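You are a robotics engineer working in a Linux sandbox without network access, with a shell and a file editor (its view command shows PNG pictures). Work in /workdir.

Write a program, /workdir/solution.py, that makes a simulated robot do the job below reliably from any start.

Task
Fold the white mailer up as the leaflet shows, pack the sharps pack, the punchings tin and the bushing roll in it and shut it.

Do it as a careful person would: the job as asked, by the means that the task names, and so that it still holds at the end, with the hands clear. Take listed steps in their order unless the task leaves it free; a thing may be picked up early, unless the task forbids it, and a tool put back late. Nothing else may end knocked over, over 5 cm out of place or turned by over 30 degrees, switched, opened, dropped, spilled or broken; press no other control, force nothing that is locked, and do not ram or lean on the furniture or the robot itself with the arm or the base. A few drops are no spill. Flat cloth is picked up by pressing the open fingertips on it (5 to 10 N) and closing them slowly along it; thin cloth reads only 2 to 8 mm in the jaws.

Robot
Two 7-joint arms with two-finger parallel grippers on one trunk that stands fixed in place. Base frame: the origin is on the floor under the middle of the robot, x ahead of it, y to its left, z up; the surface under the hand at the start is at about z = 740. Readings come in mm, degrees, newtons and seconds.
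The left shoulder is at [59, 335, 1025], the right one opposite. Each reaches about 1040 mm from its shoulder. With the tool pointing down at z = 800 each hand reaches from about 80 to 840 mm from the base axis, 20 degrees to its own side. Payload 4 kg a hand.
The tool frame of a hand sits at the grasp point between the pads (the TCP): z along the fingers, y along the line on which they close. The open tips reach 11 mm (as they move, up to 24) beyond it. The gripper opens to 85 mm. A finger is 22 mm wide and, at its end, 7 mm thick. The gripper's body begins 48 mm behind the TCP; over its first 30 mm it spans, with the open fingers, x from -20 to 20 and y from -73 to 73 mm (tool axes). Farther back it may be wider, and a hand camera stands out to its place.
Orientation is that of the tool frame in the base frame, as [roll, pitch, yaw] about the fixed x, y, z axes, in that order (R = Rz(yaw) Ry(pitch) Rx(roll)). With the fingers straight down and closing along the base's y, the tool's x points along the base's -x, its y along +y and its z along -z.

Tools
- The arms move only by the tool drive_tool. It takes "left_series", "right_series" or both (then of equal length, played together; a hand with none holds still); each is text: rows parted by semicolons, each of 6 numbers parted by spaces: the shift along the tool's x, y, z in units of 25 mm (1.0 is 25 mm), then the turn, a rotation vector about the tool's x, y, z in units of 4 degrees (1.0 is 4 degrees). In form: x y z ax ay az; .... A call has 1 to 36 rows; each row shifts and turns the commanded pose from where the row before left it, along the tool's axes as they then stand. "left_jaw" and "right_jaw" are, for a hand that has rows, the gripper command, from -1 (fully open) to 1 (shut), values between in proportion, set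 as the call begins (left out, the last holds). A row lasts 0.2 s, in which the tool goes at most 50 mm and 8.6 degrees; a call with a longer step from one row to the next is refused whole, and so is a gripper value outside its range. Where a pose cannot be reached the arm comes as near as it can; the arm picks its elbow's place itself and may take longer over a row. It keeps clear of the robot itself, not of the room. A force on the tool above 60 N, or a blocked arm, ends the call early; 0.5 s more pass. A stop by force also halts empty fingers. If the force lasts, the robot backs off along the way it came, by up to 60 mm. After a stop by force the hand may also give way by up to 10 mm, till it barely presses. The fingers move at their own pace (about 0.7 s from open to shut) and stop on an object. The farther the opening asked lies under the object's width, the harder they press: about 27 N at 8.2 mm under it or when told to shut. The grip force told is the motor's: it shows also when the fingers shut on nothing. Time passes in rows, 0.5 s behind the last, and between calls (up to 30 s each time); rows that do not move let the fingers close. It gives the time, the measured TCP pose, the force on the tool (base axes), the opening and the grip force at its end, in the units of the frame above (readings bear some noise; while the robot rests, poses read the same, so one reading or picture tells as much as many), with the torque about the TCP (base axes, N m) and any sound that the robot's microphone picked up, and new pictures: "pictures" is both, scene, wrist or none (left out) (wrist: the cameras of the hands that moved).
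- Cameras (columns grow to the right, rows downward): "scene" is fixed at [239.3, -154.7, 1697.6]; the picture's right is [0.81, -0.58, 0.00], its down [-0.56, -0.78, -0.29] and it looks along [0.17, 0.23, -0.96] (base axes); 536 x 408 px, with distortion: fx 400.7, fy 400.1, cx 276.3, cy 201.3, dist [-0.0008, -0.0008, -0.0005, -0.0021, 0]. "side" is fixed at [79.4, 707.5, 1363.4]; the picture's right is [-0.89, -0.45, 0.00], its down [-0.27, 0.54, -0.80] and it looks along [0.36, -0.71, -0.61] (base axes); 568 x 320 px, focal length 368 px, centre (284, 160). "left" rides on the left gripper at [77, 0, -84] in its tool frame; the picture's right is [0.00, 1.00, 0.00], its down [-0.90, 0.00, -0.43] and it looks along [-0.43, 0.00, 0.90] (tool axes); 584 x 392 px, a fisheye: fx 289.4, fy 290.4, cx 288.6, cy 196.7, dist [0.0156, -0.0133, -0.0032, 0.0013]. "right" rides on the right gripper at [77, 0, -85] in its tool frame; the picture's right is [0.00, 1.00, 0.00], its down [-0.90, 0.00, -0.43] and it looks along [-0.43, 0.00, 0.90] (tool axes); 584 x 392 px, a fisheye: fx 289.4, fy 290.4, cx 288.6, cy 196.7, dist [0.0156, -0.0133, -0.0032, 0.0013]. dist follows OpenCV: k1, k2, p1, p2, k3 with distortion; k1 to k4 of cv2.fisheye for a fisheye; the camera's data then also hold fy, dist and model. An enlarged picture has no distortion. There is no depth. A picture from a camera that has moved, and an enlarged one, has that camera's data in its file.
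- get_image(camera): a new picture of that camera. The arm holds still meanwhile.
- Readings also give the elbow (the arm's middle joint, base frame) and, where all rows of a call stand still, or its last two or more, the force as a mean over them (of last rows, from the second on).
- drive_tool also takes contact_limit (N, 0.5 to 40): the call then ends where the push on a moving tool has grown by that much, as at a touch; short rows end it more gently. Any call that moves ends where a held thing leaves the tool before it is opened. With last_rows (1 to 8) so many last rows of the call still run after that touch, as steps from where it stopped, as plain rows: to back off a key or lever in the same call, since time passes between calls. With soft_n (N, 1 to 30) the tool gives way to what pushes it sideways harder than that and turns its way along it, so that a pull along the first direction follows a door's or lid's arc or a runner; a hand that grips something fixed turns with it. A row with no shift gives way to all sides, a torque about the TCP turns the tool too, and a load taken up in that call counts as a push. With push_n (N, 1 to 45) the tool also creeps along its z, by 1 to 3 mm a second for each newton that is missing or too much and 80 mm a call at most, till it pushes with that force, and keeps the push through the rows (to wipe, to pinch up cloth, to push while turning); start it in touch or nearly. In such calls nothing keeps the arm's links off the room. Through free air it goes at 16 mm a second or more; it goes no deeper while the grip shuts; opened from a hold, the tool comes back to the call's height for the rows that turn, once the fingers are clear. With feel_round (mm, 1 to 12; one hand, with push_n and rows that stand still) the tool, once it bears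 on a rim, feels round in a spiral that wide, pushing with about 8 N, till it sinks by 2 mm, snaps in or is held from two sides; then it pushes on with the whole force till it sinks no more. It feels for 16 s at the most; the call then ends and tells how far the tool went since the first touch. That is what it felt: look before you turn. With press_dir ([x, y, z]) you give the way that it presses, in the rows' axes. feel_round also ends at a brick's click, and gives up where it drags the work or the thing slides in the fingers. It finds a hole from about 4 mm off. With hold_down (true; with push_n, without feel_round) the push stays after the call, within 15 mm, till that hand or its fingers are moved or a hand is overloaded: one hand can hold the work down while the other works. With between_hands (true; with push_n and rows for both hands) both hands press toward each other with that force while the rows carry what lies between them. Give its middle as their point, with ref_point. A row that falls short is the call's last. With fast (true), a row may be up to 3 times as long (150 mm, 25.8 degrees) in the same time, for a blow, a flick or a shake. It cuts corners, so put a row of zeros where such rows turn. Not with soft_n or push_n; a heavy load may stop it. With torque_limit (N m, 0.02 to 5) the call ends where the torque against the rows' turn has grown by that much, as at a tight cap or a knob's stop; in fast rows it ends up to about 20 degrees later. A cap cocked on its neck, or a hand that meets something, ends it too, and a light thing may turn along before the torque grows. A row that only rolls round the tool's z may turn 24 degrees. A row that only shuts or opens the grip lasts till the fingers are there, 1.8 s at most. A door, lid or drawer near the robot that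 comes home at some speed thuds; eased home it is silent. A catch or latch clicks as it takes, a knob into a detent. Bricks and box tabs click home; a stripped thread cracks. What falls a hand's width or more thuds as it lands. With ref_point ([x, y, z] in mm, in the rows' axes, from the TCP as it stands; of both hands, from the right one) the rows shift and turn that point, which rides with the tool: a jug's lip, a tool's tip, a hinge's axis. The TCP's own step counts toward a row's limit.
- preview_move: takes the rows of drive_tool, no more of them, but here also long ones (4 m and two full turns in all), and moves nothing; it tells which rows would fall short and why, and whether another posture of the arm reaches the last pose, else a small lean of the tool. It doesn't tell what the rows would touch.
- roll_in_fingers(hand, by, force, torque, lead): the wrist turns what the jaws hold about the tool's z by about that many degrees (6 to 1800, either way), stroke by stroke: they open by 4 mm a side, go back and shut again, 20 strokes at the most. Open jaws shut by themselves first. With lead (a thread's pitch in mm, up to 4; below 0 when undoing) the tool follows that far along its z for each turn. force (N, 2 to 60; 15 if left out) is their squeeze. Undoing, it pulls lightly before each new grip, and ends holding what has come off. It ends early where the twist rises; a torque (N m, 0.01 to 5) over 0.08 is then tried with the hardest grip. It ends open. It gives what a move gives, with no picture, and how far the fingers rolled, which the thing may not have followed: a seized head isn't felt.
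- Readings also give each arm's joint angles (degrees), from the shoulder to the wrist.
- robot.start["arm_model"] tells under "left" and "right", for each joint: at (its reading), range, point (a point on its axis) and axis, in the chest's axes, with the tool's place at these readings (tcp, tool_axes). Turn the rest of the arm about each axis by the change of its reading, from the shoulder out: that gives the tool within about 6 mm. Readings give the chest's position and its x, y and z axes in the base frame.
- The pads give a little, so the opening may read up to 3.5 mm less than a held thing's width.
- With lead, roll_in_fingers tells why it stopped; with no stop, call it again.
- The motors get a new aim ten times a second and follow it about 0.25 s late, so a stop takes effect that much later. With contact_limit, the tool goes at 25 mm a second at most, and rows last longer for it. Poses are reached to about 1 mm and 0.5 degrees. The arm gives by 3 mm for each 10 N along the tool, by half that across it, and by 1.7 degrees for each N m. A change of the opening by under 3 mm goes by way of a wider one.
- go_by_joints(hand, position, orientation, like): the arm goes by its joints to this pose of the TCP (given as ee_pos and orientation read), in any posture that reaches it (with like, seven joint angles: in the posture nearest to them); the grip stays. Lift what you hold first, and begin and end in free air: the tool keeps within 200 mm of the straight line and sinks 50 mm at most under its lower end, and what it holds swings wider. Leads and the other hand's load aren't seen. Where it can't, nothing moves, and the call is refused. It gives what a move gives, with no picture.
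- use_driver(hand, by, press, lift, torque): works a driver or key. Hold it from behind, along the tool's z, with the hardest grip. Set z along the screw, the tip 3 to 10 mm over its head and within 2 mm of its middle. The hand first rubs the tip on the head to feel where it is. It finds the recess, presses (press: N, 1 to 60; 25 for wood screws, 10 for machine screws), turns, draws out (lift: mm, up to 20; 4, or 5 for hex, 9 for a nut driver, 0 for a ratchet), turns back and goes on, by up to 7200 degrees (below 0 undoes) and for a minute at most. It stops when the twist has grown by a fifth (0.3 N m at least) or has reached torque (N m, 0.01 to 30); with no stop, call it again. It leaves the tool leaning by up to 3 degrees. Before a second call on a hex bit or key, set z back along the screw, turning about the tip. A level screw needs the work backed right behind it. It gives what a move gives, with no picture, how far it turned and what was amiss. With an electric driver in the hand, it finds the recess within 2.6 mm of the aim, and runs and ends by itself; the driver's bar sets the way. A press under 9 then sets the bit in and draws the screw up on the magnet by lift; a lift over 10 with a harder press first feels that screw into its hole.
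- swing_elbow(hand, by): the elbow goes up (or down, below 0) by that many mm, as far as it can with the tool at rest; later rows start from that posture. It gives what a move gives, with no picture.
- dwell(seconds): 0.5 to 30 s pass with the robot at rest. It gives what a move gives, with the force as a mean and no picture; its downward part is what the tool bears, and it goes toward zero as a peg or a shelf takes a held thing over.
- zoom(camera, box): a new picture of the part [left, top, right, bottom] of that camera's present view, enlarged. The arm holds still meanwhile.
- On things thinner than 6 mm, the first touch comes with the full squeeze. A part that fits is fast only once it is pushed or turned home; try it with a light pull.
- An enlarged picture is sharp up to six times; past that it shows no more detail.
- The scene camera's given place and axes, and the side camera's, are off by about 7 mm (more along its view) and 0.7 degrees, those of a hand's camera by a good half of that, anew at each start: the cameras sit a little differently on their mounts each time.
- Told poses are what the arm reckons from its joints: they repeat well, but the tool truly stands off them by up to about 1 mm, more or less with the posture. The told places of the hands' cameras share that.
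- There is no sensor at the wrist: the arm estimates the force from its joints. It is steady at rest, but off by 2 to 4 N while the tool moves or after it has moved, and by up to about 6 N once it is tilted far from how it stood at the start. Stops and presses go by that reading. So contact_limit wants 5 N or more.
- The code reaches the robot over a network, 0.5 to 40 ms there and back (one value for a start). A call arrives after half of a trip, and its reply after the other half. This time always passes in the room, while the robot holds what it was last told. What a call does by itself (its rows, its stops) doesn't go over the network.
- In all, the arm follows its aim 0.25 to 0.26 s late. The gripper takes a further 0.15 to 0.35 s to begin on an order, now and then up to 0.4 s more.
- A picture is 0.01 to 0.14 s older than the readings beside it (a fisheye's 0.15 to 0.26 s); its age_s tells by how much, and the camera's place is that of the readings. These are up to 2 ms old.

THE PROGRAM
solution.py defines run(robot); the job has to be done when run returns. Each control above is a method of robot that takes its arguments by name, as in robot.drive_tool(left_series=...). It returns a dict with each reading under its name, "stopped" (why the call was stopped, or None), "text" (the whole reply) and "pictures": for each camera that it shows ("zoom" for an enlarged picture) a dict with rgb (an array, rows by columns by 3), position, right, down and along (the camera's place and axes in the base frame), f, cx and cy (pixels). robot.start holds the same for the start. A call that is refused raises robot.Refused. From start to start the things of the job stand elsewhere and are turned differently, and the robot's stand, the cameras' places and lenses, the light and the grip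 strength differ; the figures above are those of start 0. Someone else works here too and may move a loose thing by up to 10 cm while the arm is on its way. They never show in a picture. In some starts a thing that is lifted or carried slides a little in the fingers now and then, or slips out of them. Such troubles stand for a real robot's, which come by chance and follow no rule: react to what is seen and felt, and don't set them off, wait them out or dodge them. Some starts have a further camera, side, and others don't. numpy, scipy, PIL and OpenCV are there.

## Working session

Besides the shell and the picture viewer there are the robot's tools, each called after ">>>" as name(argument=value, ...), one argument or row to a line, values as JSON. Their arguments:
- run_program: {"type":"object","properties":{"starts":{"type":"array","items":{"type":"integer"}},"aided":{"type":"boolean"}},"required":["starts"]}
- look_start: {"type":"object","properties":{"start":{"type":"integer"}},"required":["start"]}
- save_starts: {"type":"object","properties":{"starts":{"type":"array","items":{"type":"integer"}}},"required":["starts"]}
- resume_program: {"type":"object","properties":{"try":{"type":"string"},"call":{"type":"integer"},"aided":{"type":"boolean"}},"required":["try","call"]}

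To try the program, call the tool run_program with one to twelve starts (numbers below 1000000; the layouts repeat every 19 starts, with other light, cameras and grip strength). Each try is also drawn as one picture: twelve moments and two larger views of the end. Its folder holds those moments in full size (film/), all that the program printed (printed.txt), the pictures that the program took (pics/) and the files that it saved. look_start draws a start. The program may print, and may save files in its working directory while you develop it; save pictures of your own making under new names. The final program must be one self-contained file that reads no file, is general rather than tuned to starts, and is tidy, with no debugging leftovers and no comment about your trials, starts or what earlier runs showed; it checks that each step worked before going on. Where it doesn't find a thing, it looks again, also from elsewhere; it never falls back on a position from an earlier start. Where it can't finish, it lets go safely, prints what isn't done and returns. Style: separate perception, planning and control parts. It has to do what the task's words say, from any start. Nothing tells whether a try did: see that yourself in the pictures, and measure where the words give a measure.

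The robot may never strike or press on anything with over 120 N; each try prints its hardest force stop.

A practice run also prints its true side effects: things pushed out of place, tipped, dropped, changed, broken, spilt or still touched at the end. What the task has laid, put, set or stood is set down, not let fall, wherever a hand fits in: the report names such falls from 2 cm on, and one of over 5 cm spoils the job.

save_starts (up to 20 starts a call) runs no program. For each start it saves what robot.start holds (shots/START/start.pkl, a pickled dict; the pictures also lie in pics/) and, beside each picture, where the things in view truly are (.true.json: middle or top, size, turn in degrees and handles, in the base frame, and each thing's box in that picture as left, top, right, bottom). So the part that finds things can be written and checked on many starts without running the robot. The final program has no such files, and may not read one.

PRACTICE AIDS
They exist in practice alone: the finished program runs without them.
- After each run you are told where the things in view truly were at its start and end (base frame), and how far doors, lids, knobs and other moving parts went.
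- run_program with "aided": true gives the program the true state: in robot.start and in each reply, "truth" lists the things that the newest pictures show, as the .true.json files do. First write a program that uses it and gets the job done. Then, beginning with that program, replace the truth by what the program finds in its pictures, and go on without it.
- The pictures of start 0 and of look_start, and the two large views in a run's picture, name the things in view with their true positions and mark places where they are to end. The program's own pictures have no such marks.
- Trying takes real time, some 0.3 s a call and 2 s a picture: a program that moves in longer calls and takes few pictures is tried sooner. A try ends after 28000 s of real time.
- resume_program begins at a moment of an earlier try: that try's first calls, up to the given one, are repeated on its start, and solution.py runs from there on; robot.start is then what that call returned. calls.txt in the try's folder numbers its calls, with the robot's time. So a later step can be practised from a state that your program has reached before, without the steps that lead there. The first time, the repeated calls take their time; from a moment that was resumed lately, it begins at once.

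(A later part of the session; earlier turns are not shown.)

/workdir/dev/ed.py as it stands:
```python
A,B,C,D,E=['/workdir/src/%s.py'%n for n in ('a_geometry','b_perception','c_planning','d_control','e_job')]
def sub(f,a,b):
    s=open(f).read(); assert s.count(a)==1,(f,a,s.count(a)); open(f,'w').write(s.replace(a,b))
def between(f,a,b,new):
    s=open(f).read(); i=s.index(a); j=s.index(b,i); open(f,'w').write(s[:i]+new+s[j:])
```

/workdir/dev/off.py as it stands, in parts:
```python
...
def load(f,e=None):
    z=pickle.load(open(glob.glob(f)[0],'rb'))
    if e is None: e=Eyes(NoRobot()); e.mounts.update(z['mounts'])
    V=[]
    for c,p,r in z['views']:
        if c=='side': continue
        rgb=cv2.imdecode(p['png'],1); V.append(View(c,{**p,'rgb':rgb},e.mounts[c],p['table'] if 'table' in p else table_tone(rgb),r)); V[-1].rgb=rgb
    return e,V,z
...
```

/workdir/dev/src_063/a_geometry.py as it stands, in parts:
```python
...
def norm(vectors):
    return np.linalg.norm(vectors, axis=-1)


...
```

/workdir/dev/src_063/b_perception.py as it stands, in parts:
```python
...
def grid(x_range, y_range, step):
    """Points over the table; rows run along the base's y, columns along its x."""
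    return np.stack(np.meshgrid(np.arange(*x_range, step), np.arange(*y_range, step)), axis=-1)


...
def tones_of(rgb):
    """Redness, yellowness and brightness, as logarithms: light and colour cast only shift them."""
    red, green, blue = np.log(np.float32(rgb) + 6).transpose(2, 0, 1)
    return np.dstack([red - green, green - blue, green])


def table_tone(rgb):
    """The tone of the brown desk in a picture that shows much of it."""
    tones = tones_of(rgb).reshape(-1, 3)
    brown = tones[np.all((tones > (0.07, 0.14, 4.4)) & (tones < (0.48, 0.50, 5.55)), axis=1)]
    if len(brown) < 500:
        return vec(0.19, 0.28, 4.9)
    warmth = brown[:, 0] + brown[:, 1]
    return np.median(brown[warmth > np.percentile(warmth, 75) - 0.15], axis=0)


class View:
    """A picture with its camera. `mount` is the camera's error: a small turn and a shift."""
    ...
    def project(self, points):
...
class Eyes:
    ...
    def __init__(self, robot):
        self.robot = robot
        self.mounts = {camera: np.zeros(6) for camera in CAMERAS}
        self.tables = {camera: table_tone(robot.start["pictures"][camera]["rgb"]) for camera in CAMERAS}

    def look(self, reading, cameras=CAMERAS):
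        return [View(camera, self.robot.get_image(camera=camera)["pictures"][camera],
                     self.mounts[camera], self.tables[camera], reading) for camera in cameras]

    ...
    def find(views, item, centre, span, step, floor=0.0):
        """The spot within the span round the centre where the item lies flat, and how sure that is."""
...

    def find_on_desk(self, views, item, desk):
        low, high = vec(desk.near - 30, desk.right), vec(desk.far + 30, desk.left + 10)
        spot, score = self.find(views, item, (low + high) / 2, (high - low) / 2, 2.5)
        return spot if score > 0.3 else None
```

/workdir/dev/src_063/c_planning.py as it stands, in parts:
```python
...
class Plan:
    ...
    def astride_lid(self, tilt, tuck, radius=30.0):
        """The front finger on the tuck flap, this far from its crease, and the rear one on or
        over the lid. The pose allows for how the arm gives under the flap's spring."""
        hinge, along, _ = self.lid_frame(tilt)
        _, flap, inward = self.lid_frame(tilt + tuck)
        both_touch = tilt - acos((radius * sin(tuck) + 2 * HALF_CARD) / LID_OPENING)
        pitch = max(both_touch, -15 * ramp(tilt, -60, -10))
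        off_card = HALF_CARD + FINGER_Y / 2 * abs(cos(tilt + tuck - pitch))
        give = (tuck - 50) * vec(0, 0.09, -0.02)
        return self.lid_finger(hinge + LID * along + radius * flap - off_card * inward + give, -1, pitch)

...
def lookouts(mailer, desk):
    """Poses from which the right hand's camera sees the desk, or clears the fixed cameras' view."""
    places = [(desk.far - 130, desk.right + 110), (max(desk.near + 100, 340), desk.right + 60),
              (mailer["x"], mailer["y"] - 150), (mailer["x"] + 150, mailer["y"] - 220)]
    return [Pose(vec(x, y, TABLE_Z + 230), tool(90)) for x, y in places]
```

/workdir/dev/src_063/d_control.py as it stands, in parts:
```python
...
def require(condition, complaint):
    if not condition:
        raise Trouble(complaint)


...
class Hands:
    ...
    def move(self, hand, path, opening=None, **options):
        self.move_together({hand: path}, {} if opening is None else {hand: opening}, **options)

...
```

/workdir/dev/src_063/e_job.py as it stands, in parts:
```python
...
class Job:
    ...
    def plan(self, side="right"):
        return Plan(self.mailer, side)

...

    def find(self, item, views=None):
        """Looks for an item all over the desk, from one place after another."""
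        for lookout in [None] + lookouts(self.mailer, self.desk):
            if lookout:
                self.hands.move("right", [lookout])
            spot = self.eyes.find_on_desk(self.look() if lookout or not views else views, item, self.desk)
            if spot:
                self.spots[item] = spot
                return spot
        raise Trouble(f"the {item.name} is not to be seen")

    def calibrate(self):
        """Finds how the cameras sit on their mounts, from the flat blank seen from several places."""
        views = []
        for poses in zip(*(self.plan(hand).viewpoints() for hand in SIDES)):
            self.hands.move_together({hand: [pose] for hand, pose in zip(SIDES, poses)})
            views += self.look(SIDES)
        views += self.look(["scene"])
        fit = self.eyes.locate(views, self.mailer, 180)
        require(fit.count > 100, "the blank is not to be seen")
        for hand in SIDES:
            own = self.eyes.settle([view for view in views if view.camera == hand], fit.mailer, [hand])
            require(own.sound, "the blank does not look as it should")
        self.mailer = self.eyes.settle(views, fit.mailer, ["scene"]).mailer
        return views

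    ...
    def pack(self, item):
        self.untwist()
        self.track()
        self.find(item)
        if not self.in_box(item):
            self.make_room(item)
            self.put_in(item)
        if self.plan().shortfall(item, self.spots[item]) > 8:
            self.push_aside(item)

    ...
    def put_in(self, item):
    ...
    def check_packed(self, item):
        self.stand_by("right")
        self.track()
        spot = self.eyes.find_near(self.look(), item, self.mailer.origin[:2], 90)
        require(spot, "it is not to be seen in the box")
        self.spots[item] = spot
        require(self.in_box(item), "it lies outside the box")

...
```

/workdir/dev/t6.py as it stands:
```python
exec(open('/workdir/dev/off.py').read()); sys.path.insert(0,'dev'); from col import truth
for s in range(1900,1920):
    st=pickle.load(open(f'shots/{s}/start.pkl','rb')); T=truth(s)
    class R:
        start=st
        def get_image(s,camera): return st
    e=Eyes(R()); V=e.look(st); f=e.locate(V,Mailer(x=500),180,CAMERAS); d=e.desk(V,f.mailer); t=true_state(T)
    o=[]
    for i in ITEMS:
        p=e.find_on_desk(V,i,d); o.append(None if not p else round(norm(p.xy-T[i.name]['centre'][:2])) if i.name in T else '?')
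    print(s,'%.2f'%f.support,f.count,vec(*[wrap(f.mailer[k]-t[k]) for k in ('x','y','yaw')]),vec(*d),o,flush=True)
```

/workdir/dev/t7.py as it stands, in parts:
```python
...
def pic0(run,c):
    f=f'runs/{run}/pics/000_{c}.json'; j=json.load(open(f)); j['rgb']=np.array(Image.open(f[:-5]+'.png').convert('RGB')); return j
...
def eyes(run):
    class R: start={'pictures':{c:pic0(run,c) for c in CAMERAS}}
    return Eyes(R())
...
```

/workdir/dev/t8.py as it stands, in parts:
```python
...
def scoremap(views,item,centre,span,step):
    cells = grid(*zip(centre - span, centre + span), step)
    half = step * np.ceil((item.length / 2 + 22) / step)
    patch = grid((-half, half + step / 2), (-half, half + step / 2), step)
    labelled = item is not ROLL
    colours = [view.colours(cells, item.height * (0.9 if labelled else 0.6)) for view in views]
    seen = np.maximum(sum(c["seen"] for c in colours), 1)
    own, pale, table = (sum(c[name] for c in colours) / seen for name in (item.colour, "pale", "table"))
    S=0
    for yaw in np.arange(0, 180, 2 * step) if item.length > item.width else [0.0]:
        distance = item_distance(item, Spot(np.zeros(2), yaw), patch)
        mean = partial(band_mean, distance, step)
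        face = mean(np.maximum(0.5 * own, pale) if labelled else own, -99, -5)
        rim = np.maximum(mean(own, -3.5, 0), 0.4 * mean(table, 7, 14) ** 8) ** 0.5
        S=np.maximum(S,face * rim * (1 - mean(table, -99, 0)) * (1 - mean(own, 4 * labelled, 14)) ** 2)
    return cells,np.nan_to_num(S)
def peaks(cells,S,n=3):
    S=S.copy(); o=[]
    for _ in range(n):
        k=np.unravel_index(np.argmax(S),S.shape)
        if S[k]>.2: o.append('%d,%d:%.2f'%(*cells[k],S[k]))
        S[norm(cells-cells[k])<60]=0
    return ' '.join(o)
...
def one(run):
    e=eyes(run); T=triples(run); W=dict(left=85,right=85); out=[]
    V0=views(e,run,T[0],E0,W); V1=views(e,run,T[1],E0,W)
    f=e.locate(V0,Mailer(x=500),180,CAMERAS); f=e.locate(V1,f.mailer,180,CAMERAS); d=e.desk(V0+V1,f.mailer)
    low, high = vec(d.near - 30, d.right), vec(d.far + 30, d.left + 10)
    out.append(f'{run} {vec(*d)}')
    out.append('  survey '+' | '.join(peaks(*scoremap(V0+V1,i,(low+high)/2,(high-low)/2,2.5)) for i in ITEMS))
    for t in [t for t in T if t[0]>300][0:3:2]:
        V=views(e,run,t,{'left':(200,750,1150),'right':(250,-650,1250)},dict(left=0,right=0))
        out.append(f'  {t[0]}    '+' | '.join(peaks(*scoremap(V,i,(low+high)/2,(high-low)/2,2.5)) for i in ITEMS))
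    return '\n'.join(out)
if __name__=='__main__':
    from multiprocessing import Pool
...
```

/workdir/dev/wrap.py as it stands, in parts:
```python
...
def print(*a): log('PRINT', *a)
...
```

View /workdir/runs/064_start382/film.png

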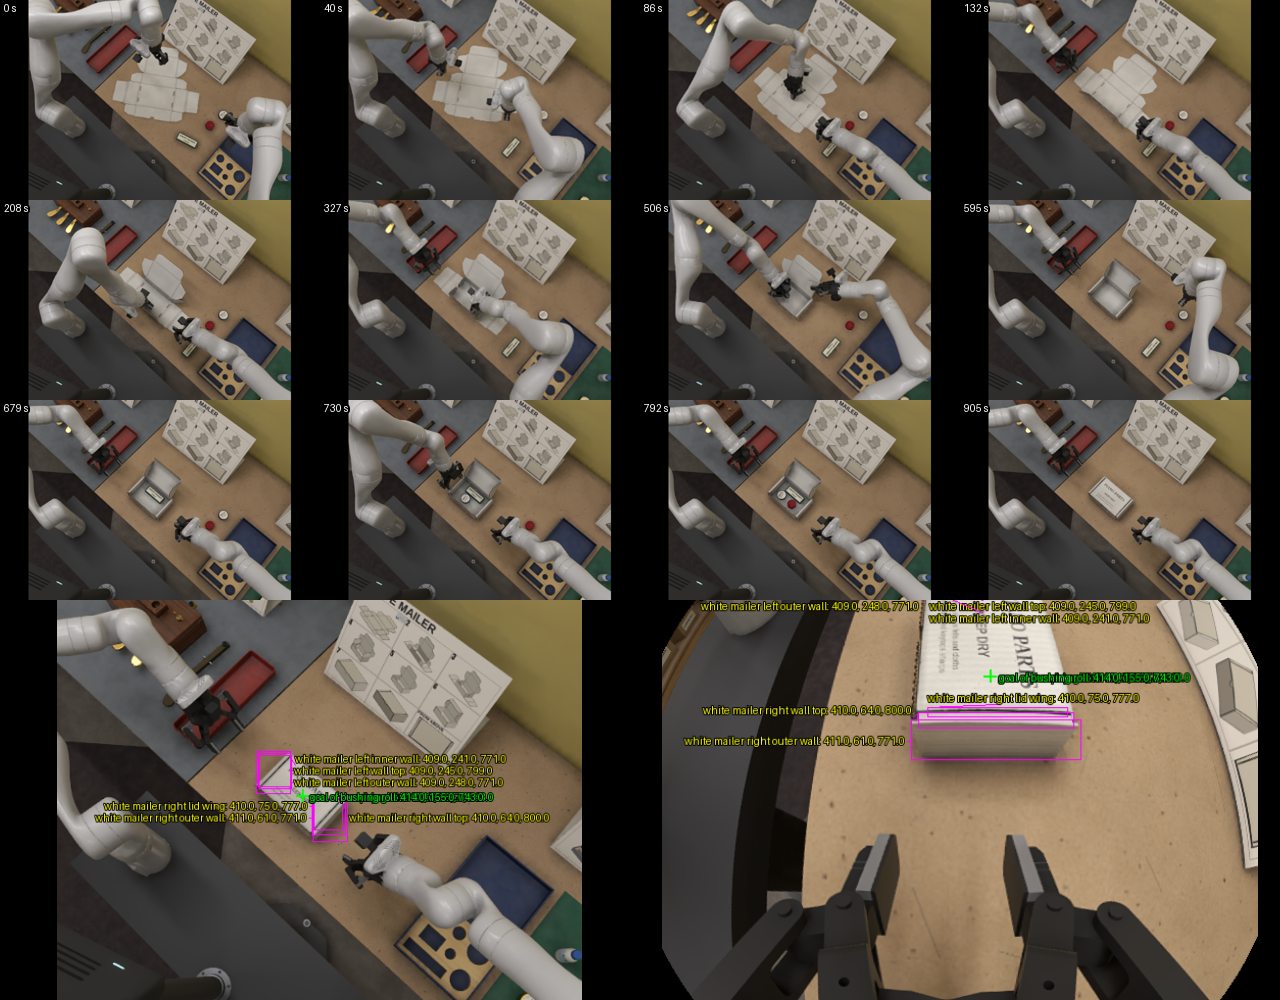

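```bash
cd /workdir; sed -i 's/rim = np.maximum(mean(own, -3.5, 0), 0.4/rim = np.maximum(mean(own, -3.5, 0) - (item is TIN) * mean(own, -99, -9), 0.4/; s/for i in ITEMS))/for i in [TIN]))/; s/if S\[k\]>.2:/if S[k]>.15:/; s/\[0:3:2\]/[0:9]/; s/Pool(4)/Pool(2)/' dev/t8.py
python - <<'EOF'
s=open('/workdir/dev/t8.py').read()
s=s.replace("return '\\n'.join(out)","return ''.join(out)")
open('/workdir/dev/t8.py','w').write(s)
open('/workdir/dev/t8old.py','w').write(s.replace("(item is TIN)","0"))
EOF
OMP_NUM_THREADS=1 python dev/t8.py > /tmp/new.txt; OMP_NUM_THREADS=1 python dev/t8old.py > /tmp/old.txt; paste -d'\n' /tmp/old.txt /tmp/new.txt | sed 's/\[.*\]//; s/  */ /g' | grep -E "38[0278]|39[246]"; cat > /tmp/c.py <<'EOF'
exec(open('dev/t7.py').read().split("if __name__")[0])
for r in sorted(glob.glob('runs/06[34]_*')):
    e=eyes(os.path.basename(r)); print(r[-3:],{c:np.round(t,2).tolist() for c,t in {k:np.float64(v) for k,v in e.tables.items()}.items()})
EOF
python /tmp/c.py
```

```text
063_start380 survey 430,-88:0.58 592,-88:0.19 547,-128:0.19 391 595,-88:0.20 418 436 451 458 463 432,-88:0.61 489 387,193:0.53 507 390,193:0.49 522 387,218:0.47
063_start380 survey 430,-88:0.58 592,-88:0.19 547,-128:0.19 391 595,-88:0.20 418 436 451 458 463 432,-88:0.61 489 387,193:0.53 507 390,193:0.49 522 387,221:0.45
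063_start387 survey 425,-192:0.29 610,-107:0.18 247,227:0.16 408 605,-105:0.21 552,-75:0.19 435 451 466 473 478 425,-192:0.61 504 385,160:0.58 522 385,160:0.56 537 382,187:0.47
063_start387 survey 425,-192:0.29 610,-107:0.18 555,-75:0.15 408 605,-105:0.21 552,-75:0.19 435 451 466 473 478 425,-192:0.61 504 385,160:0.58 522 385,160:0.56 537 382,187:0.47
063_start392 survey 275,-170:0.56 490,-215:0.22 465,-160:0.20 396 270,-172:0.31 423 270,-172:0.30 441 270,-172:0.30 456 270,-172:0.30 463 270,-172:0.30 468 280,-172:0.55 494 365,125:0.54 511 365,125:0.51 526 367,150:0.44
063_start392 survey 275,-170:0.56 490,-215:0.22 465,-160:0.20 396 270,-172:0.31 423 270,-172:0.30 441 270,-172:0.30 456 270,-172:0.30 463 270,-172:0.30 468 280,-172:0.55 494 365,125:0.54 511 365,125:0.51 526 367,152:0.43
063_start393 survey 587,7:0.52 707,-147:0.18 647,-155:0.16 421 535,-120:0.61 707,-150:0.22 642,-152:0.16 448 535,-122:0.36 466 535,-122:0.36 481 535,-122:0.61 488 535,-120:0.61 514 380,122:0.53 532 380,122:0.48 547 380,147:0.42 554 380,147:0.42
063_start393 survey 587,7:0.52 707,-147:0.18 647,-155:0.16 421 535,-120:0.61 707,-150:0.22 642,-152:0.16 448 535,-122:0.36 466 535,-122:0.36 481 535,-122:0.61 488 535,-120:0.61 514 380,122:0.53 532 380,122:0.48 547 380,147:0.41 554 380,147:0.41
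063_start394 survey 540,-172:0.46 465,-120:0.20 405,-107:0.19 408 540,-172:0.51 413 542,-175:0.62 410,-107:0.23 470,-120:0.20 440 540,-177:0.34 456 537,-177:0.35 471 542,-175:0.53 478 542,-175:0.53 504 365,177:0.53 521 362,177:0.46 536 362,205:0.45
063_start394 survey 540,-172:0.46 465,-120:0.20 405,-107:0.19 408 540,-172:0.51 413 542,-175:0.62 410,-107:0.23 470,-120:0.20 440 540,-177:0.34 456 537,-177:0.35 471 542,-175:0.53 478 542,-175:0.53 504 365,177:0.52 521 362,177:0.45 536 362,205:0.43
063_start395 survey 387,-167:0.52 712,-240:0.20 652,-240:0.15 397 655,-240:0.22 715,-237:0.22 424 442 457 464 469 387,-167:0.62 495 387,127:0.51 513 387,127:0.48 528 387,155:0.45
063_start395 survey 387,-167:0.52 712,-240:0.20 652,-240:0.15 397 655,-240:0.22 715,-237:0.22 424 442 457 464 469 387,-167:0.62 495 387,130:0.51 513 387,130:0.48 528 387,157:0.42
064_start382 survey 585,-157:0.36 382,-140:0.20 367,-80:0.19 412 585,-160:0.48 330,-147:0.20 417 587,-160:0.63 335,-145:0.23 395,-145:0.22 444 587,-162:0.35 462 587,-162:0.36 477 585,-160:0.49 484 585,-160:0.49 510 392,180:0.56 526 392,177:0.50 541 392,205:0.46
064_start382 survey 585,-160:0.36 382,-140:0.20 367,-80:0.19 412 585,-160:0.48 330,-147:0.20 417 587,-160:0.63 335,-145:0.23 395,-145:0.22 444 587,-162:0.35 462 587,-162:0.36 477 585,-160:0.49 484 585,-160:0.49 510 392,180:0.55 526 392,180:0.49 541 392,207:0.44
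064_start386 survey 337,-210:0.53 440,-287:0.20 470,-235:0.15 394 399 342,-210:0.39 426 443 432,-317:0.16 458 465 470 342,-210:0.39 481 385,-290:0.43 507 410,72:0.56
064_start386 survey 337,-210:0.53 440,-287:0.20 470,-235:0.15 394 399 342,-210:0.39 426 443 458 465 470 342,-210:0.39 481 385,-290:0.43 507 410,75:0.56
064_start388 survey 460,-172:0.42 250,10:0.34 612,92:0.34 388 722,330:0.40 370,102:0.30 370,42:0.30 415 722,330:0.40 362,97:0.32 440,107:0.29 432 722,330:0.39 267,330:0.36 362,90:0.35 447 722,330:0.39 390,82:0.31 372,145:0.29 454 722,330:0.39 390,77:0.31 390,137:0.30 463 722,330:0.39 390,120:0.31 430,62:0.30 472 722,330:0.39 390,122:0.31 430,62:0.30 481 722,330:0.39 390,107:0.31 430,62:0.30
064_start388 survey 460,-172:0.35 255,130:0.15 388 722,330:0.38 345,330:0.28 432,330:0.22 415 722,330:0.38 345,330:0.28 337,-97:0.24 432 722,330:0.37 270,330:0.34 545,330:0.33 447 722,330:0.37 342,330:0.25 430,62:0.24 454 722,330:0.37 342,330:0.26 430,62:0.24 463 722,330:0.37 342,330:0.27 430,62:0.24 472 722,330:0.37 342,330:0.26 430,62:0.24 481 722,330:0.37 342,330:0.25 430,62:0.24
064_start391 survey 357,-162:0.55 562,-117:0.19 550,-177:0.19 419 355,-165:0.24 562,-120:0.18 552,-180:0.16 437 355,-165:0.22 482,-80:0.19 463 355,-165:0.23 481 355,-165:0.20 496 355,-165:0.23 503 355,-165:0.23 508 360,-162:0.57 534 382,147:0.58 551 382,147:0.57
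064_start391 survey 357,-162:0.55 562,-117:0.19 550,-177:0.19 419 355,-165:0.24 562,-120:0.18 552,-180:0.16 437 355,-165:0.22 482,-80:0.19 463 355,-165:0.23 481 355,-165:0.20 496 355,-165:0.23 503 355,-165:0.23 508 360,-162:0.57 534 382,150:0.58 551 382,147:0.56
064_start396 survey 415,-275:0.47 555,-232:0.17 497,-252:0.17 407 555,-232:0.17 434 451 466 473 478 417,-272:0.59 504 397,72:0.51 521 397,75:0.46 536 397,100:0.44
064_start396 survey 415,-275:0.47 555,-232:0.17 497,-252:0.17 407 555,-232:0.17 434 451 466 473 478 417,-272:0.59 504 397,75:0.50 521 397,75:0.46 536 397,100:0.43
380 {'scene': [0.17, 0.28, 4.88], 'left': [0.18, 0.31, 5.04], 'right': [0.17, 0.29, 4.94]}
381 {'scene': [0.17, 0.3, 4.95], 'left': [0.2, 0.33, 5.07], 'right': [0.2, 0.34, 5.06]}
383 {'scene': [0.18, 0.29, 4.81], 'left': [0.2, 0.34, 4.92], 'right': [0.2, 0.33, 4.63]}
384 {'scene': [0.1, 0.2, 4.8], 'left': [0.08, 0.18, 4.89], 'right': [0.1, 0.23, 4.84]}
385 {'scene': [0.16, 0.26, 4.87], 'left': [0.15, 0.3, 5.19], 'right': [0.15, 0.28, 4.98]}
387 {'scene': [0.14, 0.24, 4.96], 'left': [0.13, 0.21, 4.79], 'right': [0.18, 0.26, 4.96]}
389 {'scene': [0.16, 0.28, 4.85], 'left': [0.09, 0.24, 5.08], 'right': [0.11, 0.26, 4.82]}
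392 {'scene': [0.17, 0.23, 4.73], 'left': [0.12, 0.21, 4.98], 'right': [0.16, 0.23, 4.64]}
393 {'scene': [0.19, 0.32, 4.76], 'left': [0.17, 0.32, 4.92], 'right': [0.17, 0.32, 4.69]}
394 {'scene': [0.12, 0.23, 4.84], 'left': [0.16, 0.26, 5.15], 'right': [0.16, 0.26, 5.0]}
395 {'scene': [0.19, 0.3, 4.79], 'left': [0.13, 0.26, 5.14], 'right': [0.16, 0.27, 5.03]}
398 {'scene': [0.12, 0.21, 4.74], 'left': [0.16, 0.24, 4.72], 'right': [0.14, 0.25, 4.85]}
382 {'scene': [0.21, 0.28, 4.65], 'left': [0.1, 0.21, 4.98], 'right': [0.15, 0.24, 5.02]}
386 {'scene': [0.15, 0.25, 4.74], 'left': [0.14, 0.24, 5.11], 'right': [0.14, 0.25, 5.01]}
388 {'scene': [0.09, 0.45, 4.72], 'left': [0.16, 0.2, 4.92], 'right': [0.17, 0.21, 4.89]}
390 {'scene': [0.12, 0.29, 4.82], 'left': [0.13, 0.25, 5.09], 'right': [0.16, 0.27, 5.27]}
391 {'scene': [0.2, 0.28, 4.79], 'left': [0.2, 0.27, 4.8], 'right': [0.17, 0.28, 4.98]}
396 {'scene': [0.13, 0.24, 4.76], 'left': [0.15, 0.21, 4.99], 'right': [0.08, 0.19, 5.02]}
397 {'scene': [0.17, 0.27, 4.74], 'left': [0.12, 0.27, 5.08], 'right': [0.16, 0.28, 4.99]}
```

```bash
cd /workdir; cat dev/ed.py; cat > /tmp/e1.py <<'EOF'
exec(open('/workdir/dev/ed.py').read())
sub(B,'''def table_tone(rgb):
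    """The tone of the brown desk in a picture that shows much of it."""
    tones = tones_of(rgb).reshape(-1, 3)
    brown = tones[np.all((tones > (0.07, 0.14, 4.4)) & (tones < (0.48, 0.50, 5.55)), axis=1)]
    if len(brown) < 500:
        return vec(0.19, 0.28, 4.9)
    warmth = brown[:, 0] + brown[:, 1]
    return np.median(brown[warmth > np.percentile(warmth, 75) - 0.15], axis=0)
''','''def table_tone(view):
    """The tone of the brown desk, from the part of a view in which no wall can be mistaken for it."""
    ahead = np.insert(grid((150, 801), WORKSPACE[1], 25).reshape(-1, 2), 2, TABLE_Z, axis=1)
    hull = cv2.convexHull(np.int32(view.project(ahead)))
    tones = view.tones[cv2.fillConvexPoly(np.zeros(view.tones.shape[:2], np.uint8), hull, 1) > 0]
    brown = tones[np.all((tones > (0.07, 0.14, 4.4)) & (tones < (0.48, 0.50, 5.55)), axis=1)]
    if len(brown) < 500:
        return vec(0.19, 0.28, 4.9)
    warmth = brown[:, 0] + brown[:, 1]
    return np.median(brown[warmth > np.percentile(warmth, 75) - 0.15], axis=0)
''')
sub(B,'''        self.tables = {camera: table_tone(robot.start["pictures"][camera]["rgb"]) for camera in CAMERAS}
''','''        self.tables = {camera: table_tone(View(camera, robot.start["pictures"][camera], mount, 0, robot.start))
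                       for camera, mount in self.mounts.items()}
''')
EOF
python /tmp/e1.py
cat > dev/t9.py <<'EOF'
exec(open('/workdir/dev/t7.py').read().split("if __name__")[0])
def old(rgb):
    tones = tones_of(rgb).reshape(-1, 3)
    brown = tones[np.all((tones > (0.07, 0.14, 4.4)) & (tones < (0.48, 0.50, 5.55)), axis=1)]
    warmth = brown[:, 0] + brown[:, 1]
    return np.median(brown[warmth > np.percentile(warmth, 75) - 0.15], axis=0)
np.set_printoptions(precision=2)
st=pickle.load(open('shots/1900/start.pkl','rb')); done=set(); D=[]
for r in sorted(glob.glob('runs/*'))+sorted(glob.glob('shots/*')):
    n=int(re.findall(r'\d+',r)[-1])
    if n in done: continue
    if r.startswith('shots'): P=pickle.load(open(r+'/start.pkl','rb'))['pictures']
    else:
        try: P={c:{k:np.array(v) if isinstance(v,list) else v for k,v in pic0(os.path.basename(r),c).items()} for c in CAMERAS}
        except Exception: continue
    done.add(n)
    for c in CAMERAS:
        a,b=old(P[c]['rgb']),table_tone(View(c,P[c],np.zeros(6),0,st)); D.append(b)
        if np.any(np.abs(a-b)>(.02,.02,.1)): print(n,n%19,c,a,b)
print(len(done),np.percentile(D,[0,2,50,98,100],axis=0))
EOF
python dev/t9.py
```

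```text
A,B,C,D,E=['/workdir/src/%s.py'%n for n in ('a_geometry','b_perception','c_planning','d_control','e_job')]
def sub(f,a,b):
    s=open(f).read(); assert s.count(a)==1,(f,a,s.count(a)); open(f,'w').write(s.replace(a,b))
def between(f,a,b,new):
    s=open(f).read(); i=s.index(a); j=s.index(b,i); open(f,'w').write(s[:i]+new+s[j:])
388 8 scene [0.09 0.45 4.72] [0.15 0.18 4.69]
1905 5 scene [0.09 0.47 5.03] [0.15 0.22 4.95]
71 [[0.07 0.18 4.54]
 [0.09 0.19 4.63]
 [0.16 0.26 4.92]
 [0.23 0.34 5.23]
 [0.29 0.37 5.35]]
```

>>> save_starts(
  starts=[2003,2022,2041,2060,2079,2098,2100,2101,2102,2103,2104,2105,2106,2107,2108,2109,2110,2111,2112,2113],
)

```text
shots/2003: start.pkl, pics/000_scene.true.json, pics/000_right.true.json, pics/000_left.true.json, pics/000_side.true.json
shots/2022: start.pkl, pics/000_scene.true.json, pics/000_right.true.json, pics/000_left.true.json, pics/000_side.true.json
shots/2041: start.pkl, pics/000_scene.true.json, pics/000_right.true.json, pics/000_left.true.json, pics/000_side.true.json
shots/2060: start.pkl, pics/000_scene.true.json, pics/000_right.true.json, pics/000_left.true.json, pics/000_side.true.json
shots/2079: start.pkl, pics/000_scene.true.json, pics/000_right.true.json, pics/000_left.true.json, pics/000_side.true.json
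shots/2098: start.pkl, pics/000_scene.true.json, pics/000_right.true.json, pics/000_left.true.json, pics/000_side.true.json
shots/2100: start.pkl, pics/000_scene.true.json, pics/000_right.true.json, pics/000_left.true.json, pics/000_side.true.json
shots/2101: start.pkl, pics/000_scene.true.json, pics/000_right.true.json, pics/000_left.true.json, pics/000_side.true.json
shots/2102: start.pkl, pics/000_scene.true.json, pics/000_right.true.json, pics/000_left.true.json, pics/000_side.true.json
shots/2103: start.pkl, pics/000_scene.true.json, pics/000_right.true.json, pics/000_left.true.json, pics/000_side.true.json
shots/2104: start.pkl, pics/000_scene.true.json, pics/000_right.true.json, pics/000_left.true.json, pics/000_side.true.json
shots/2105: start.pkl, pics/000_scene.true.json, pics/000_right.true.json, pics/000_left.true.json, pics/000_side.true.json
shots/2106: start.pkl, pics/000_scene.true.json, pics/000_right.true.json, pics/000_left.true.json, pics/000_side.true.json
shots/2107: start.pkl, pics/000_scene.true.json, pics/000_right.true.json, pics/000_left.true.json, pics/000_side.true.json
shots/2108: start.pkl, pics/000_scene.true.json, pics/000_right.true.json, pics/000_left.true.json, pics/000_side.true.json
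shots/2109: start.pkl, pics/000_scene.true.json, pics/000_right.true.json, pics/000_left.true.json, pics/000_side.true.json
shots/2110: start.pkl, pics/000_scene.true.json, pics/000_right.true.json, pics/000_left.true.json, pics/000_side.true.json
shots/2111: start.pkl, pics/000_scene.true.json, pics/000_right.true.json, pics/000_left.true.json, pics/000_side.true.json
shots/2112: start.pkl, pics/000_scene.true.json, pics/000_right.true.json, pics/000_left.true.json, pics/000_side.true.json
shots/2113: start.pkl, pics/000_scene.true.json, pics/000_right.true.json, pics/000_left.true.json, pics/000_side.true.json
```

```bash
cd /workdir; cat > /tmp/e2.py <<'EOF'
exec(open('/workdir/dev/ed.py').read())
sub(B,'''    def find_on_desk(self, views, item, desk):
''','''    def find_on_desk(self, views, item, desk):
        """The item's spot, or None, and how sure that is."""
''')
sub(B,"        return spot if score > 0.3 else None\n","        return spot if score > 0.3 else None, score\n")
sub(B,'''        self.tables = {camera: table_tone(View(camera, robot.start["pictures"][camera], mount, 0, robot.start))
                       for camera, mount in self.mounts.items()}
''','''        pictures = robot.start["pictures"]
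        self.tables = {camera: table_tone(View(camera, pictures[camera], mount, 0, robot.start))
                       for camera, mount in self.mounts.items()}
''')
between(E,"    def find(self, item, views=None):","    def calibrate(self):",'''    def find(self, item, views=None):
        """Looks for an item all over the desk, from one place after another. A likeness far from
        where the item was last seen counts only if no other place shows a better one."""
        sightings = []
        for lookout in [None] + lookouts(self.mailer, self.desk):
            if lookout:
                self.hands.move("right", [lookout])
            if lookout or not views:
                views = self.look()
            spot, score = self.eyes.find_on_desk(views, item, self.desk)
            if spot and norm(spot.xy - self.spots.get(item, spot).xy) < 130:
                break
            sightings.append((spot, score))
        else:
            spot = max(sightings, key=lambda sighting: sighting[1])[0]
        require(spot, f"the {item.name} is not to be seen")
        self.spots[item] = spot
        return spot

''')
sub(E,'''            self.put_in(item)
        if self.plan()''','''            self.put_in(item)
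        self.check_packed(item)
        if self.plan()''')
sub(E,'''2 * HALF_CARD)
        self.check_packed(item)
''','''2 * HALF_CARD)
''')
EOF
python /tmp/e2.py; sed -i 's/p=e.find_on_desk(V,i,d);/p=e.find_on_desk(V,i,d)[0];/; s/for s in range(1900,1920):/for s in map(int,sys.argv[1:]):/' dev/t6.py; (python dev/t6.py 1905 2003 2022 2041 2060 2079 2098 $(seq 2100 2113) > /tmp/t6.txt 2>&1 &  python dev/dry.py 9 2>&1 | tail -8; python dev/t9.py; wait; cat /tmp/t6.txt); cat runs/063_start384/printed.txt; cat src/d_control.py
```

```text
Traceback (most recent call last):
  File "/workdir/dev/dry.py", line 31, in <module>
    R.far=0;R.near=999; f(); "pack" in w and print({i.name:j.plan().local(p) for i,p in j.spots.items()})
                        ~^^
  File "<string>", line 1546, in square_up
  File "<string>", line 1473, in find
ValueError: The truth value of an array with more than one element is ambiguous. Use a.any() or a.all()
388 8 scene [0.09 0.45 4.72] [0.15 0.18 4.69]
1905 5 scene [0.09 0.47 5.03] [0.15 0.22 4.95]
91 [[0.07 0.18 4.44]
 [0.09 0.19 4.63]
 [0.16 0.26 4.91]
 [0.23 0.34 5.23]
 [0.29 0.37 5.35]]
1905 0.86 732 [-0.54 -3.08 -0.35] [ 300.  785. -240.  395.  -90.] [6, 6, 1]
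2003 0.97 607 [-5.49  1.46 -0.3 ] [ 240.  710. -290.  350. -105.] [7, 10, 5]
2022 0.98 606 [-2.8  -2.23  0.14] [ 245.  715. -290.  345. -105.] [3, 6, 2]
2041 0.98 612 [ 1.07 -2.56 -0.24] [ 245.  715. -295.  345. -105.] [2, 4, 2]
2060 0.98 663 [ 1.36 -0.49  0.06] [ 250.  720. -290.  350. -100.] [2, 4, 2]
2079 0.97 587 [-2.99 -2.87 -0.03] [ 240.  710. -295.  345. -105.] [4, 4, 4]
2098 0.99 614 [ 0.65  1.12 -0.  ] [ 245.  715. -290.  350. -100.] [5, 7, 4]
2100 0.97 647 [-0.21 -2.22 -0.01] [ 310.  775. -290.  345. -200.] [3, 5, 3]
2101 0.95 652 [ 1.77 -2.05  0.44] [ 250.  725. -240.  400.  -65.] [1, 6, 2]
2102 0.97 601 [-1.78 -3.28  0.25] [ 195.  680. -290.  345. -135.] [4, 0, 4]
2103 0.95 626 [ 2.59 -2.25 -0.28] [ 250.  735. -240.  395.  -90.] [2, 2, 2]
2104 0.92 599 [ 2.23 -4.49  0.37] [ 200.  675. -245.  395. -125.] [4, 3, 5]
2105 0.90 692 [-0.04 -3.37 -0.37] [ 250.    730.   -291.25  345.   -155.  ] [4, 1, 2]
2106 0.96 823 [-2.8   0.84  0.03] [ 295.  765. -335.  300. -210.] [7, 7, 6]
2107 0.91 800 [-0.6   0.28 -0.13] [ 300.  765. -240.  400.  -75.] [4, 6, 2]
2108 0.93 592 [ 1.58  0.44 -0.52] [ 200.  680. -235.  400.  -80.] [3, 6, 2]
2109 0.99 594 [-3.03 -7.48  0.32] [ 240.  720. -195.  440. -135.] [7, 3, 5]
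2110 0.98 720 [ 0.5  -0.25  0.19] [ 300.  765. -190.  450.  -25.] [4, 6, 2]
2111 0.94 706 [-3.8   3.64  0.01] [ 245.  710. -235.  405.  -65.] [6, 12, 7]
2112 0.99 595 [ 0.25 -0.54 -0.56] [ 200.  680. -240.  400. -135.] [2, 0, 1]
2113 0.94 556 [-0.23  1.09  0.46] [ 200.  675. -135.  500.  -40.] [4, 7, 5]
Could not fold in the left front ear: an arm met something (stopped in row 4 (right hand): the force on the tool passed its limit at 60 N (the readings are from after the stop); the commanded pose is now the measured one)
Could not shut the lid: it did not stay down
The mailer is folded, packed and shut.
# ---------------------------------------------------------------------------------------------
# Control
# ---------------------------------------------------------------------------------------------

Press = namedtuple("Press", "start free push")   # the pose and the force reading before it, and its force


class Trouble(Exception):
    """A step did not work."""


class Slipped(Trouble):
    """What the fingers held has left them."""


def require(condition, complaint):
    if not condition:
        raise Trouble(complaint)


def swing_between(hand, a, b):
    """The turn from one pose to another. In a half turn the camera passes on the side away from
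    the shoulder, where the wrist has no stop."""
    swing = rotvec_of(a.axes.T @ b.axes)
    if norm(swing) > 150 and abs(wrist_roll(hand, Pose(a.position, a.axes @ turn(swing / 2)))) > 90:
        return swing * (1 - 360 / norm(swing))
    return swing


def interpolate(paths, step):
    """Splits the hands' paths into equally many rows of at most this length and 8 degrees."""
    rows = {hand: [] for hand in paths}
    for k in range(1, max(len(path) for path in paths.values())):
        legs = {}
        for hand, path in paths.items():
            a, b = path[min(k - 1, len(path) - 1)], path[min(k, len(path) - 1)]
            legs[hand] = a, b.position - a.position, swing_between(hand, a, b)
        longest = max(max(norm(shift) / step, norm(swing) / 8) for _, shift, swing in legs.values())
        count = max(np.ceil(longest - 1e-6), 1)
        for hand, (a, shift, swing) in legs.items():
            rows[hand] += [Pose(a.position + t * shift, a.axes @ turn(t * swing))
                           for t in np.arange(1, count + 1) / count]
    return rows


def series_text(poses):
    rows = [(*(a.axes.T @ (b.position - a.position) / 25), *(rotvec_of(a.axes.T @ b.axes) / 4))
            for a, b in zip(poses, poses[1:])]
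    return ";".join(" ".join(f"{value:.5f}" for value in row) for row in rows)


class Hands:
    """Moves the arms through absolute poses and keeps track of what they were last told."""

    ROWS = 36                                         # in one call
    STOPS = 20                                        # that are got over, before it counts as trouble
    STIFFNESS = vec(1.5, 1.5, 2.6)                    # N/mm at the fingertips
    POSTURE = [-10, 30, -40, 85, 18, 72, 55]          # elbow up, wrist in the middle of its range

    def __init__(self, robot):
        self.robot, self.reading = robot, robot.start
        self.aim = {hand: self.pose(hand) for hand in SIDES}
        self.opening = {hand: self.width(hand) for hand in SIDES}
        self.trail = {hand: [] for hand in SIDES}     # the way back to where the hand was last clear
        self.pressing = {}
        self.clicks = self.stops = 0

    def pose(self, hand):
        axes = Rotation.from_euler("xyz", self.reading[f"{hand}_orientation"], degrees=True).as_matrix()
        return Pose(vec(*self.reading[f"{hand}_ee_pos"]), axes)

    def force(self, hand):
        return vec(*self.reading[f"{hand}_contact_force"])

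    def width(self, hand):
        return self.reading[f"{hand}_width"]

    def twisted(self, hand):
        """Whether the elbow has swung inward or the wrist has flipped over."""
        joints = self.reading[f"{hand}_joint angles"]
        return joints[2] > 0 or abs(joints[4]) > 80

    def note(self, reading):
        self.reading = reading
        self.clicks += reading["text"].count("click")

    def take_posture(self, hand, pose):
        orientation = Rotation.from_matrix(pose.axes).as_euler("xyz", degrees=True)
        self.note(self.robot.go_by_joints(hand=hand, position=pose.position.tolist(),
                                          orientation=orientation.tolist(), like=self.POSTURE))
        self.aim[hand] = self.pose(hand)
        self.mark_clear(hand)

    def mark_clear(self, *hands):
        """These hands are free to rise: they need never back out farther than to here."""
        self.trail.update({hand: [] for hand in hands})

    def move(self, hand, path, opening=None, **options):
        self.move_together({hand: path}, {} if opening is None else {hand: opening}, **options)

    def move_together(self, paths, openings=None, step=40.0, touch=None, carrying=False):
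        """Follows the paths at `step` mm a row. A push that grows by `touch` (N) is trouble."""
        openings = openings or {}
        self.opening.update(openings)
        while any(paths.values()):
            rows = interpolate({hand: [self.aim[hand], *path] for hand, path in paths.items()}, step)
            batch = {hand: poses[:self.ROWS] for hand, poses in rows.items()}
            done, stop = self.drive(batch, openings, touch)
            paths = {hand: poses[done:] for hand, poses in rows.items()}
            if not stop:
                continue
            lost = self.reset_aims(paths)
            self.stops += 1
            require(self.stops <= self.STOPS, f"an arm keeps stopping ({stop})")
            if stop == "out of reach":
                short = max(norm(lost.pop(hand).position - self.aim[hand].position) for hand in paths)
                require(short < 20 and any(paths.values()), "a pose is out of the arm's reach")
            elif "held thing" not in stop:
                raise Trouble(f"an arm met something ({stop})")
            elif carrying:
                self.mark_clear(*paths)
                raise Slipped("it slipped out of the fingers")
            self.move_together({hand: [pose] for hand, pose in lost.items()}, openings, step=10)
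            for hand in set(self.pressing) - set(paths):
                self.bear(hand, self.pressing[hand].push)

    def reset_aims(self, moved):
        """After a stop the robot aims where it stands, unless a hand is still felt to press.
        Gives the aims that are lost."""
        lost = {hand: self.aim[hand] for hand in SIDES if hand in moved or not self.bears(hand)}
        self.aim.update({hand: self.pose(hand) for hand in lost})
        return lost

    def drive(self, rows, openings, touch):
        """One call of the robot. Gives how many of its rows were begun, and why it ended early."""
        order = {f"{hand}_series": series_text([self.aim[hand], *poses]) for hand, poses in rows.items()}
        for hand in set(openings) & set(rows):
            order[f"{hand}_jaw"] = float(np.clip(1 - openings[hand] / 42.5, -1, 1))
        if touch:
            order["contact_limit"] = touch
        self.note(self.robot.drive_tool(**order))
        _, fell_short, details = self.reading["text"].partition("out of reach")
        row = re.search(r"row (\d+)", self.reading["stopped"] or details)
        done = min(int(row.group(1)) if row else self.ROWS, *(len(poses) for poses in rows.values()))
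        for hand, poses in rows.items():
            self.trail[hand] += [(self.opening[hand], pose) for pose in [self.aim[hand], *poses[:done - 1]]]
            self.aim[hand] = poses[done - 1]
        return done, self.reading["stopped"] or fell_short

    def lower(self, hand, pose, **options):
        """Goes to a pose gently, ready to stop at anything in the way."""
        self.move(hand, [pose], touch=12, **options)

    def grip(self, hand, opening):
        """Sets the jaws, waits for them and gives the opening that they reach."""
        self.move(hand, [self.aim[hand]] * 2, opening)
        return self.width(hand)

    def wait(self, seconds):
        self.note(self.robot.dwell(seconds=seconds))

    def insist(self, hand):
        """Aims lower by as much as the arm has given way upward under its load."""
        given = self.pose(hand).position[2] - self.aim[hand].position[2]
        self.move(hand, [raised(self.aim[hand], -np.clip(given, 0, 10))], step=3)

    def press(self, hand, push):
        """From just over a surface, bears on it with this force and stays so."""
        self.pressing[hand] = Press(self.aim[hand], self.force(hand), push)
        self.move(hand, [raised(self.aim[hand], push[2] / self.STIFFNESS[2] - HOVER)], step=6)
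        self.bear(hand, push)

    def bear(self, hand, push):
        """Sets the force of a hand that presses."""
        press = self.pressing[hand] = self.pressing[hand]._replace(push=push)
        for _ in range(3):
            excess = self.force(hand) - press.free + push
            if np.all(np.abs(excess) < (1.5, 1.5, 4)):
                break
            self.move(hand, [shifted(self.aim[hand], np.clip(excess / self.STIFFNESS, -8, 8))], step=6)
        require(self.bears(hand), "the pressing finger found nothing under it")

    def bears(self, hand):
        press = self.pressing.get(hand)
        return press and self.force(hand)[2] - press.free[2] > -0.4 * press.push[2]

    def lift_off(self, *hands):
        paths = {hand: [self.pressing.pop(hand).start] for hand in hands if hand in self.pressing}
        self.move_together(paths, step=8)

    def back_out(self, hand):
        """Goes back the way that the hand came, with the jaws as they were on it."""
        self.pressing.pop(hand, None)
        for opening, stretch in groupby(self.trail[hand][::-1], key=lambda entry: entry[0]):
            self.grip(hand, opening)
            self.move(hand, [pose for _, pose in stretch])
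        self.mark_clear(hand)
```

```bash
cd /workdir; cat dev/dry.py; grep -n -v -E "s (drive_tool|get_image|dwell|go_by_joints)$" runs/063_start384/calls.txt | head; ls runs/063_start384/film; cat dev/build.py
```

```text
exec(open('/workdir/dev/off.py').read())
def require(c,m): pass
for s in map(int,sys.argv[1:]):
    st=pickle.load(open(f'shots/{s}/start.pkl','rb'))
    class R:
        start=st; Refused=KeyboardInterrupt; z=dict(st); t=0; far=0; near=999; n=0
        def get_image(s,camera): R.n+=1; return st
        def dwell(s,seconds): R.t+=seconds; return dict(s.z)
        def go_by_joints(s,hand,position,orientation,like): s.z[hand+'_ee_pos']=position; s.z[hand+'_orientation']=orientation; return dict(s.z)
        def drive_tool(s,**k):
            for h,sg in SIDES.items():
                if h+'_series' not in k: continue
                p=vec(*s.z[h+'_ee_pos']); A=Rotation.from_euler('xyz',s.z[h+'_orientation'],degrees=True).as_matrix()
                rows=[np.array(r.split(),float) for r in k[h+'_series'].split(';')]; assert len(rows)<=36
                for r in rows:
                    assert norm(r[:3])<=2 and norm(r[3:])<=2.15; p=p+A@r[:3]*25; A=A@turn(r[3:]*4)
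                    d=norm(p-310*A[:,2]-vec(59,-335*sg,1025)); R.far=max(R.far,d); R.near=min(R.near,d)
                s.z[h+'_ee_pos']=p; s.z[h+'_orientation']=Rotation.from_matrix(A).as_euler('xyz',degrees=True)
                if h+'_jaw' in k: s.z[h+'_width']=(1-k[h+'_jaw'])*42.5
            R.t+=0.5+0.2*len(rows); return dict(s.z)
    def press(s,h,push): s.pressing[h]=Press(s.aim[h],0,push)
    Hands.bear=lambda *a:0
    Hands.press=press; j=Job(R())
    cnt={}
    def fn(v,i,xy,within=25):
        if within<50: return Spot(xy,j.spots[i].yaw)
        cnt[i]=cnt.get(i,0)+1; p=BERTHS[i].xy.copy()
        if cnt[i]>2: p=p+PUSHES[i][0]*(PUSHES[i][1]-PUSHES[i][0]@p)
        return Spot(j.mailer.to_base([*p,0])[:2],90)
    for i,(w,f) in enumerate(j.steps()):
        R.far=0;R.near=999; f(); "pack" in w and print({i.name:j.plan().local(p) for i,p in j.spots.items()})
        if R.far>700 or R.near<300: print(s,w,round(R.near),round(R.far))
        j.eyes.follow=lambda v,m,l,o=():Fit(m,1,99); j.eyes.settle=j.eyes.locate=lambda v,m,*a,**k:Fit(m,1,99); j.eyes.find_near=fn; j.eyes.find_on_desk=lambda v,i,d:j.spots[i]
    print(s,'t',R.t,'pics',R.n)
00_0s.png
01_39s.png
02_71s.png
03_126s.png
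04_198s.png
05_308s.png
06_426s.png
07_586s.png
08_677s.png
09_754s.png
10_786s.png
11_892s.png
# usage: build.py final | [fix=1] [to=N] [from=RUN:STEP] [tries=N]
import sys,glob,pickle
src='\n\n\n'.join(open(f).read().strip() for f in sorted(glob.glob('/workdir/src/*.py')))+'\n'
if sys.argv[1:]!=['final']:
    o=dict(a.split('=') for a in sys.argv[1:]); o={k:int(v) if v.isdigit() else v for k,v in o.items()}
    if 'from' in o:
        d,st=o['from'].split(':'); o['from']=fn=glob.glob(f'/workdir/runs/{d}*/s{st}.pkl')[0]; print('resume',fn.split('/')[3],'call',dict(pickle.load(open(fn,'rb'))[1])['n'])
    src+=open('/workdir/dev/wrap.py').read()+f'OPT={o!r}\n'
    if 'tries' in o: src+=f'Job.ATTEMPTS={o["tries"]}\n'
    if 'patch' in o: src+=open('/workdir/dev/'+o['patch']).read()
open('/workdir/solution.py','w').write(src)
```

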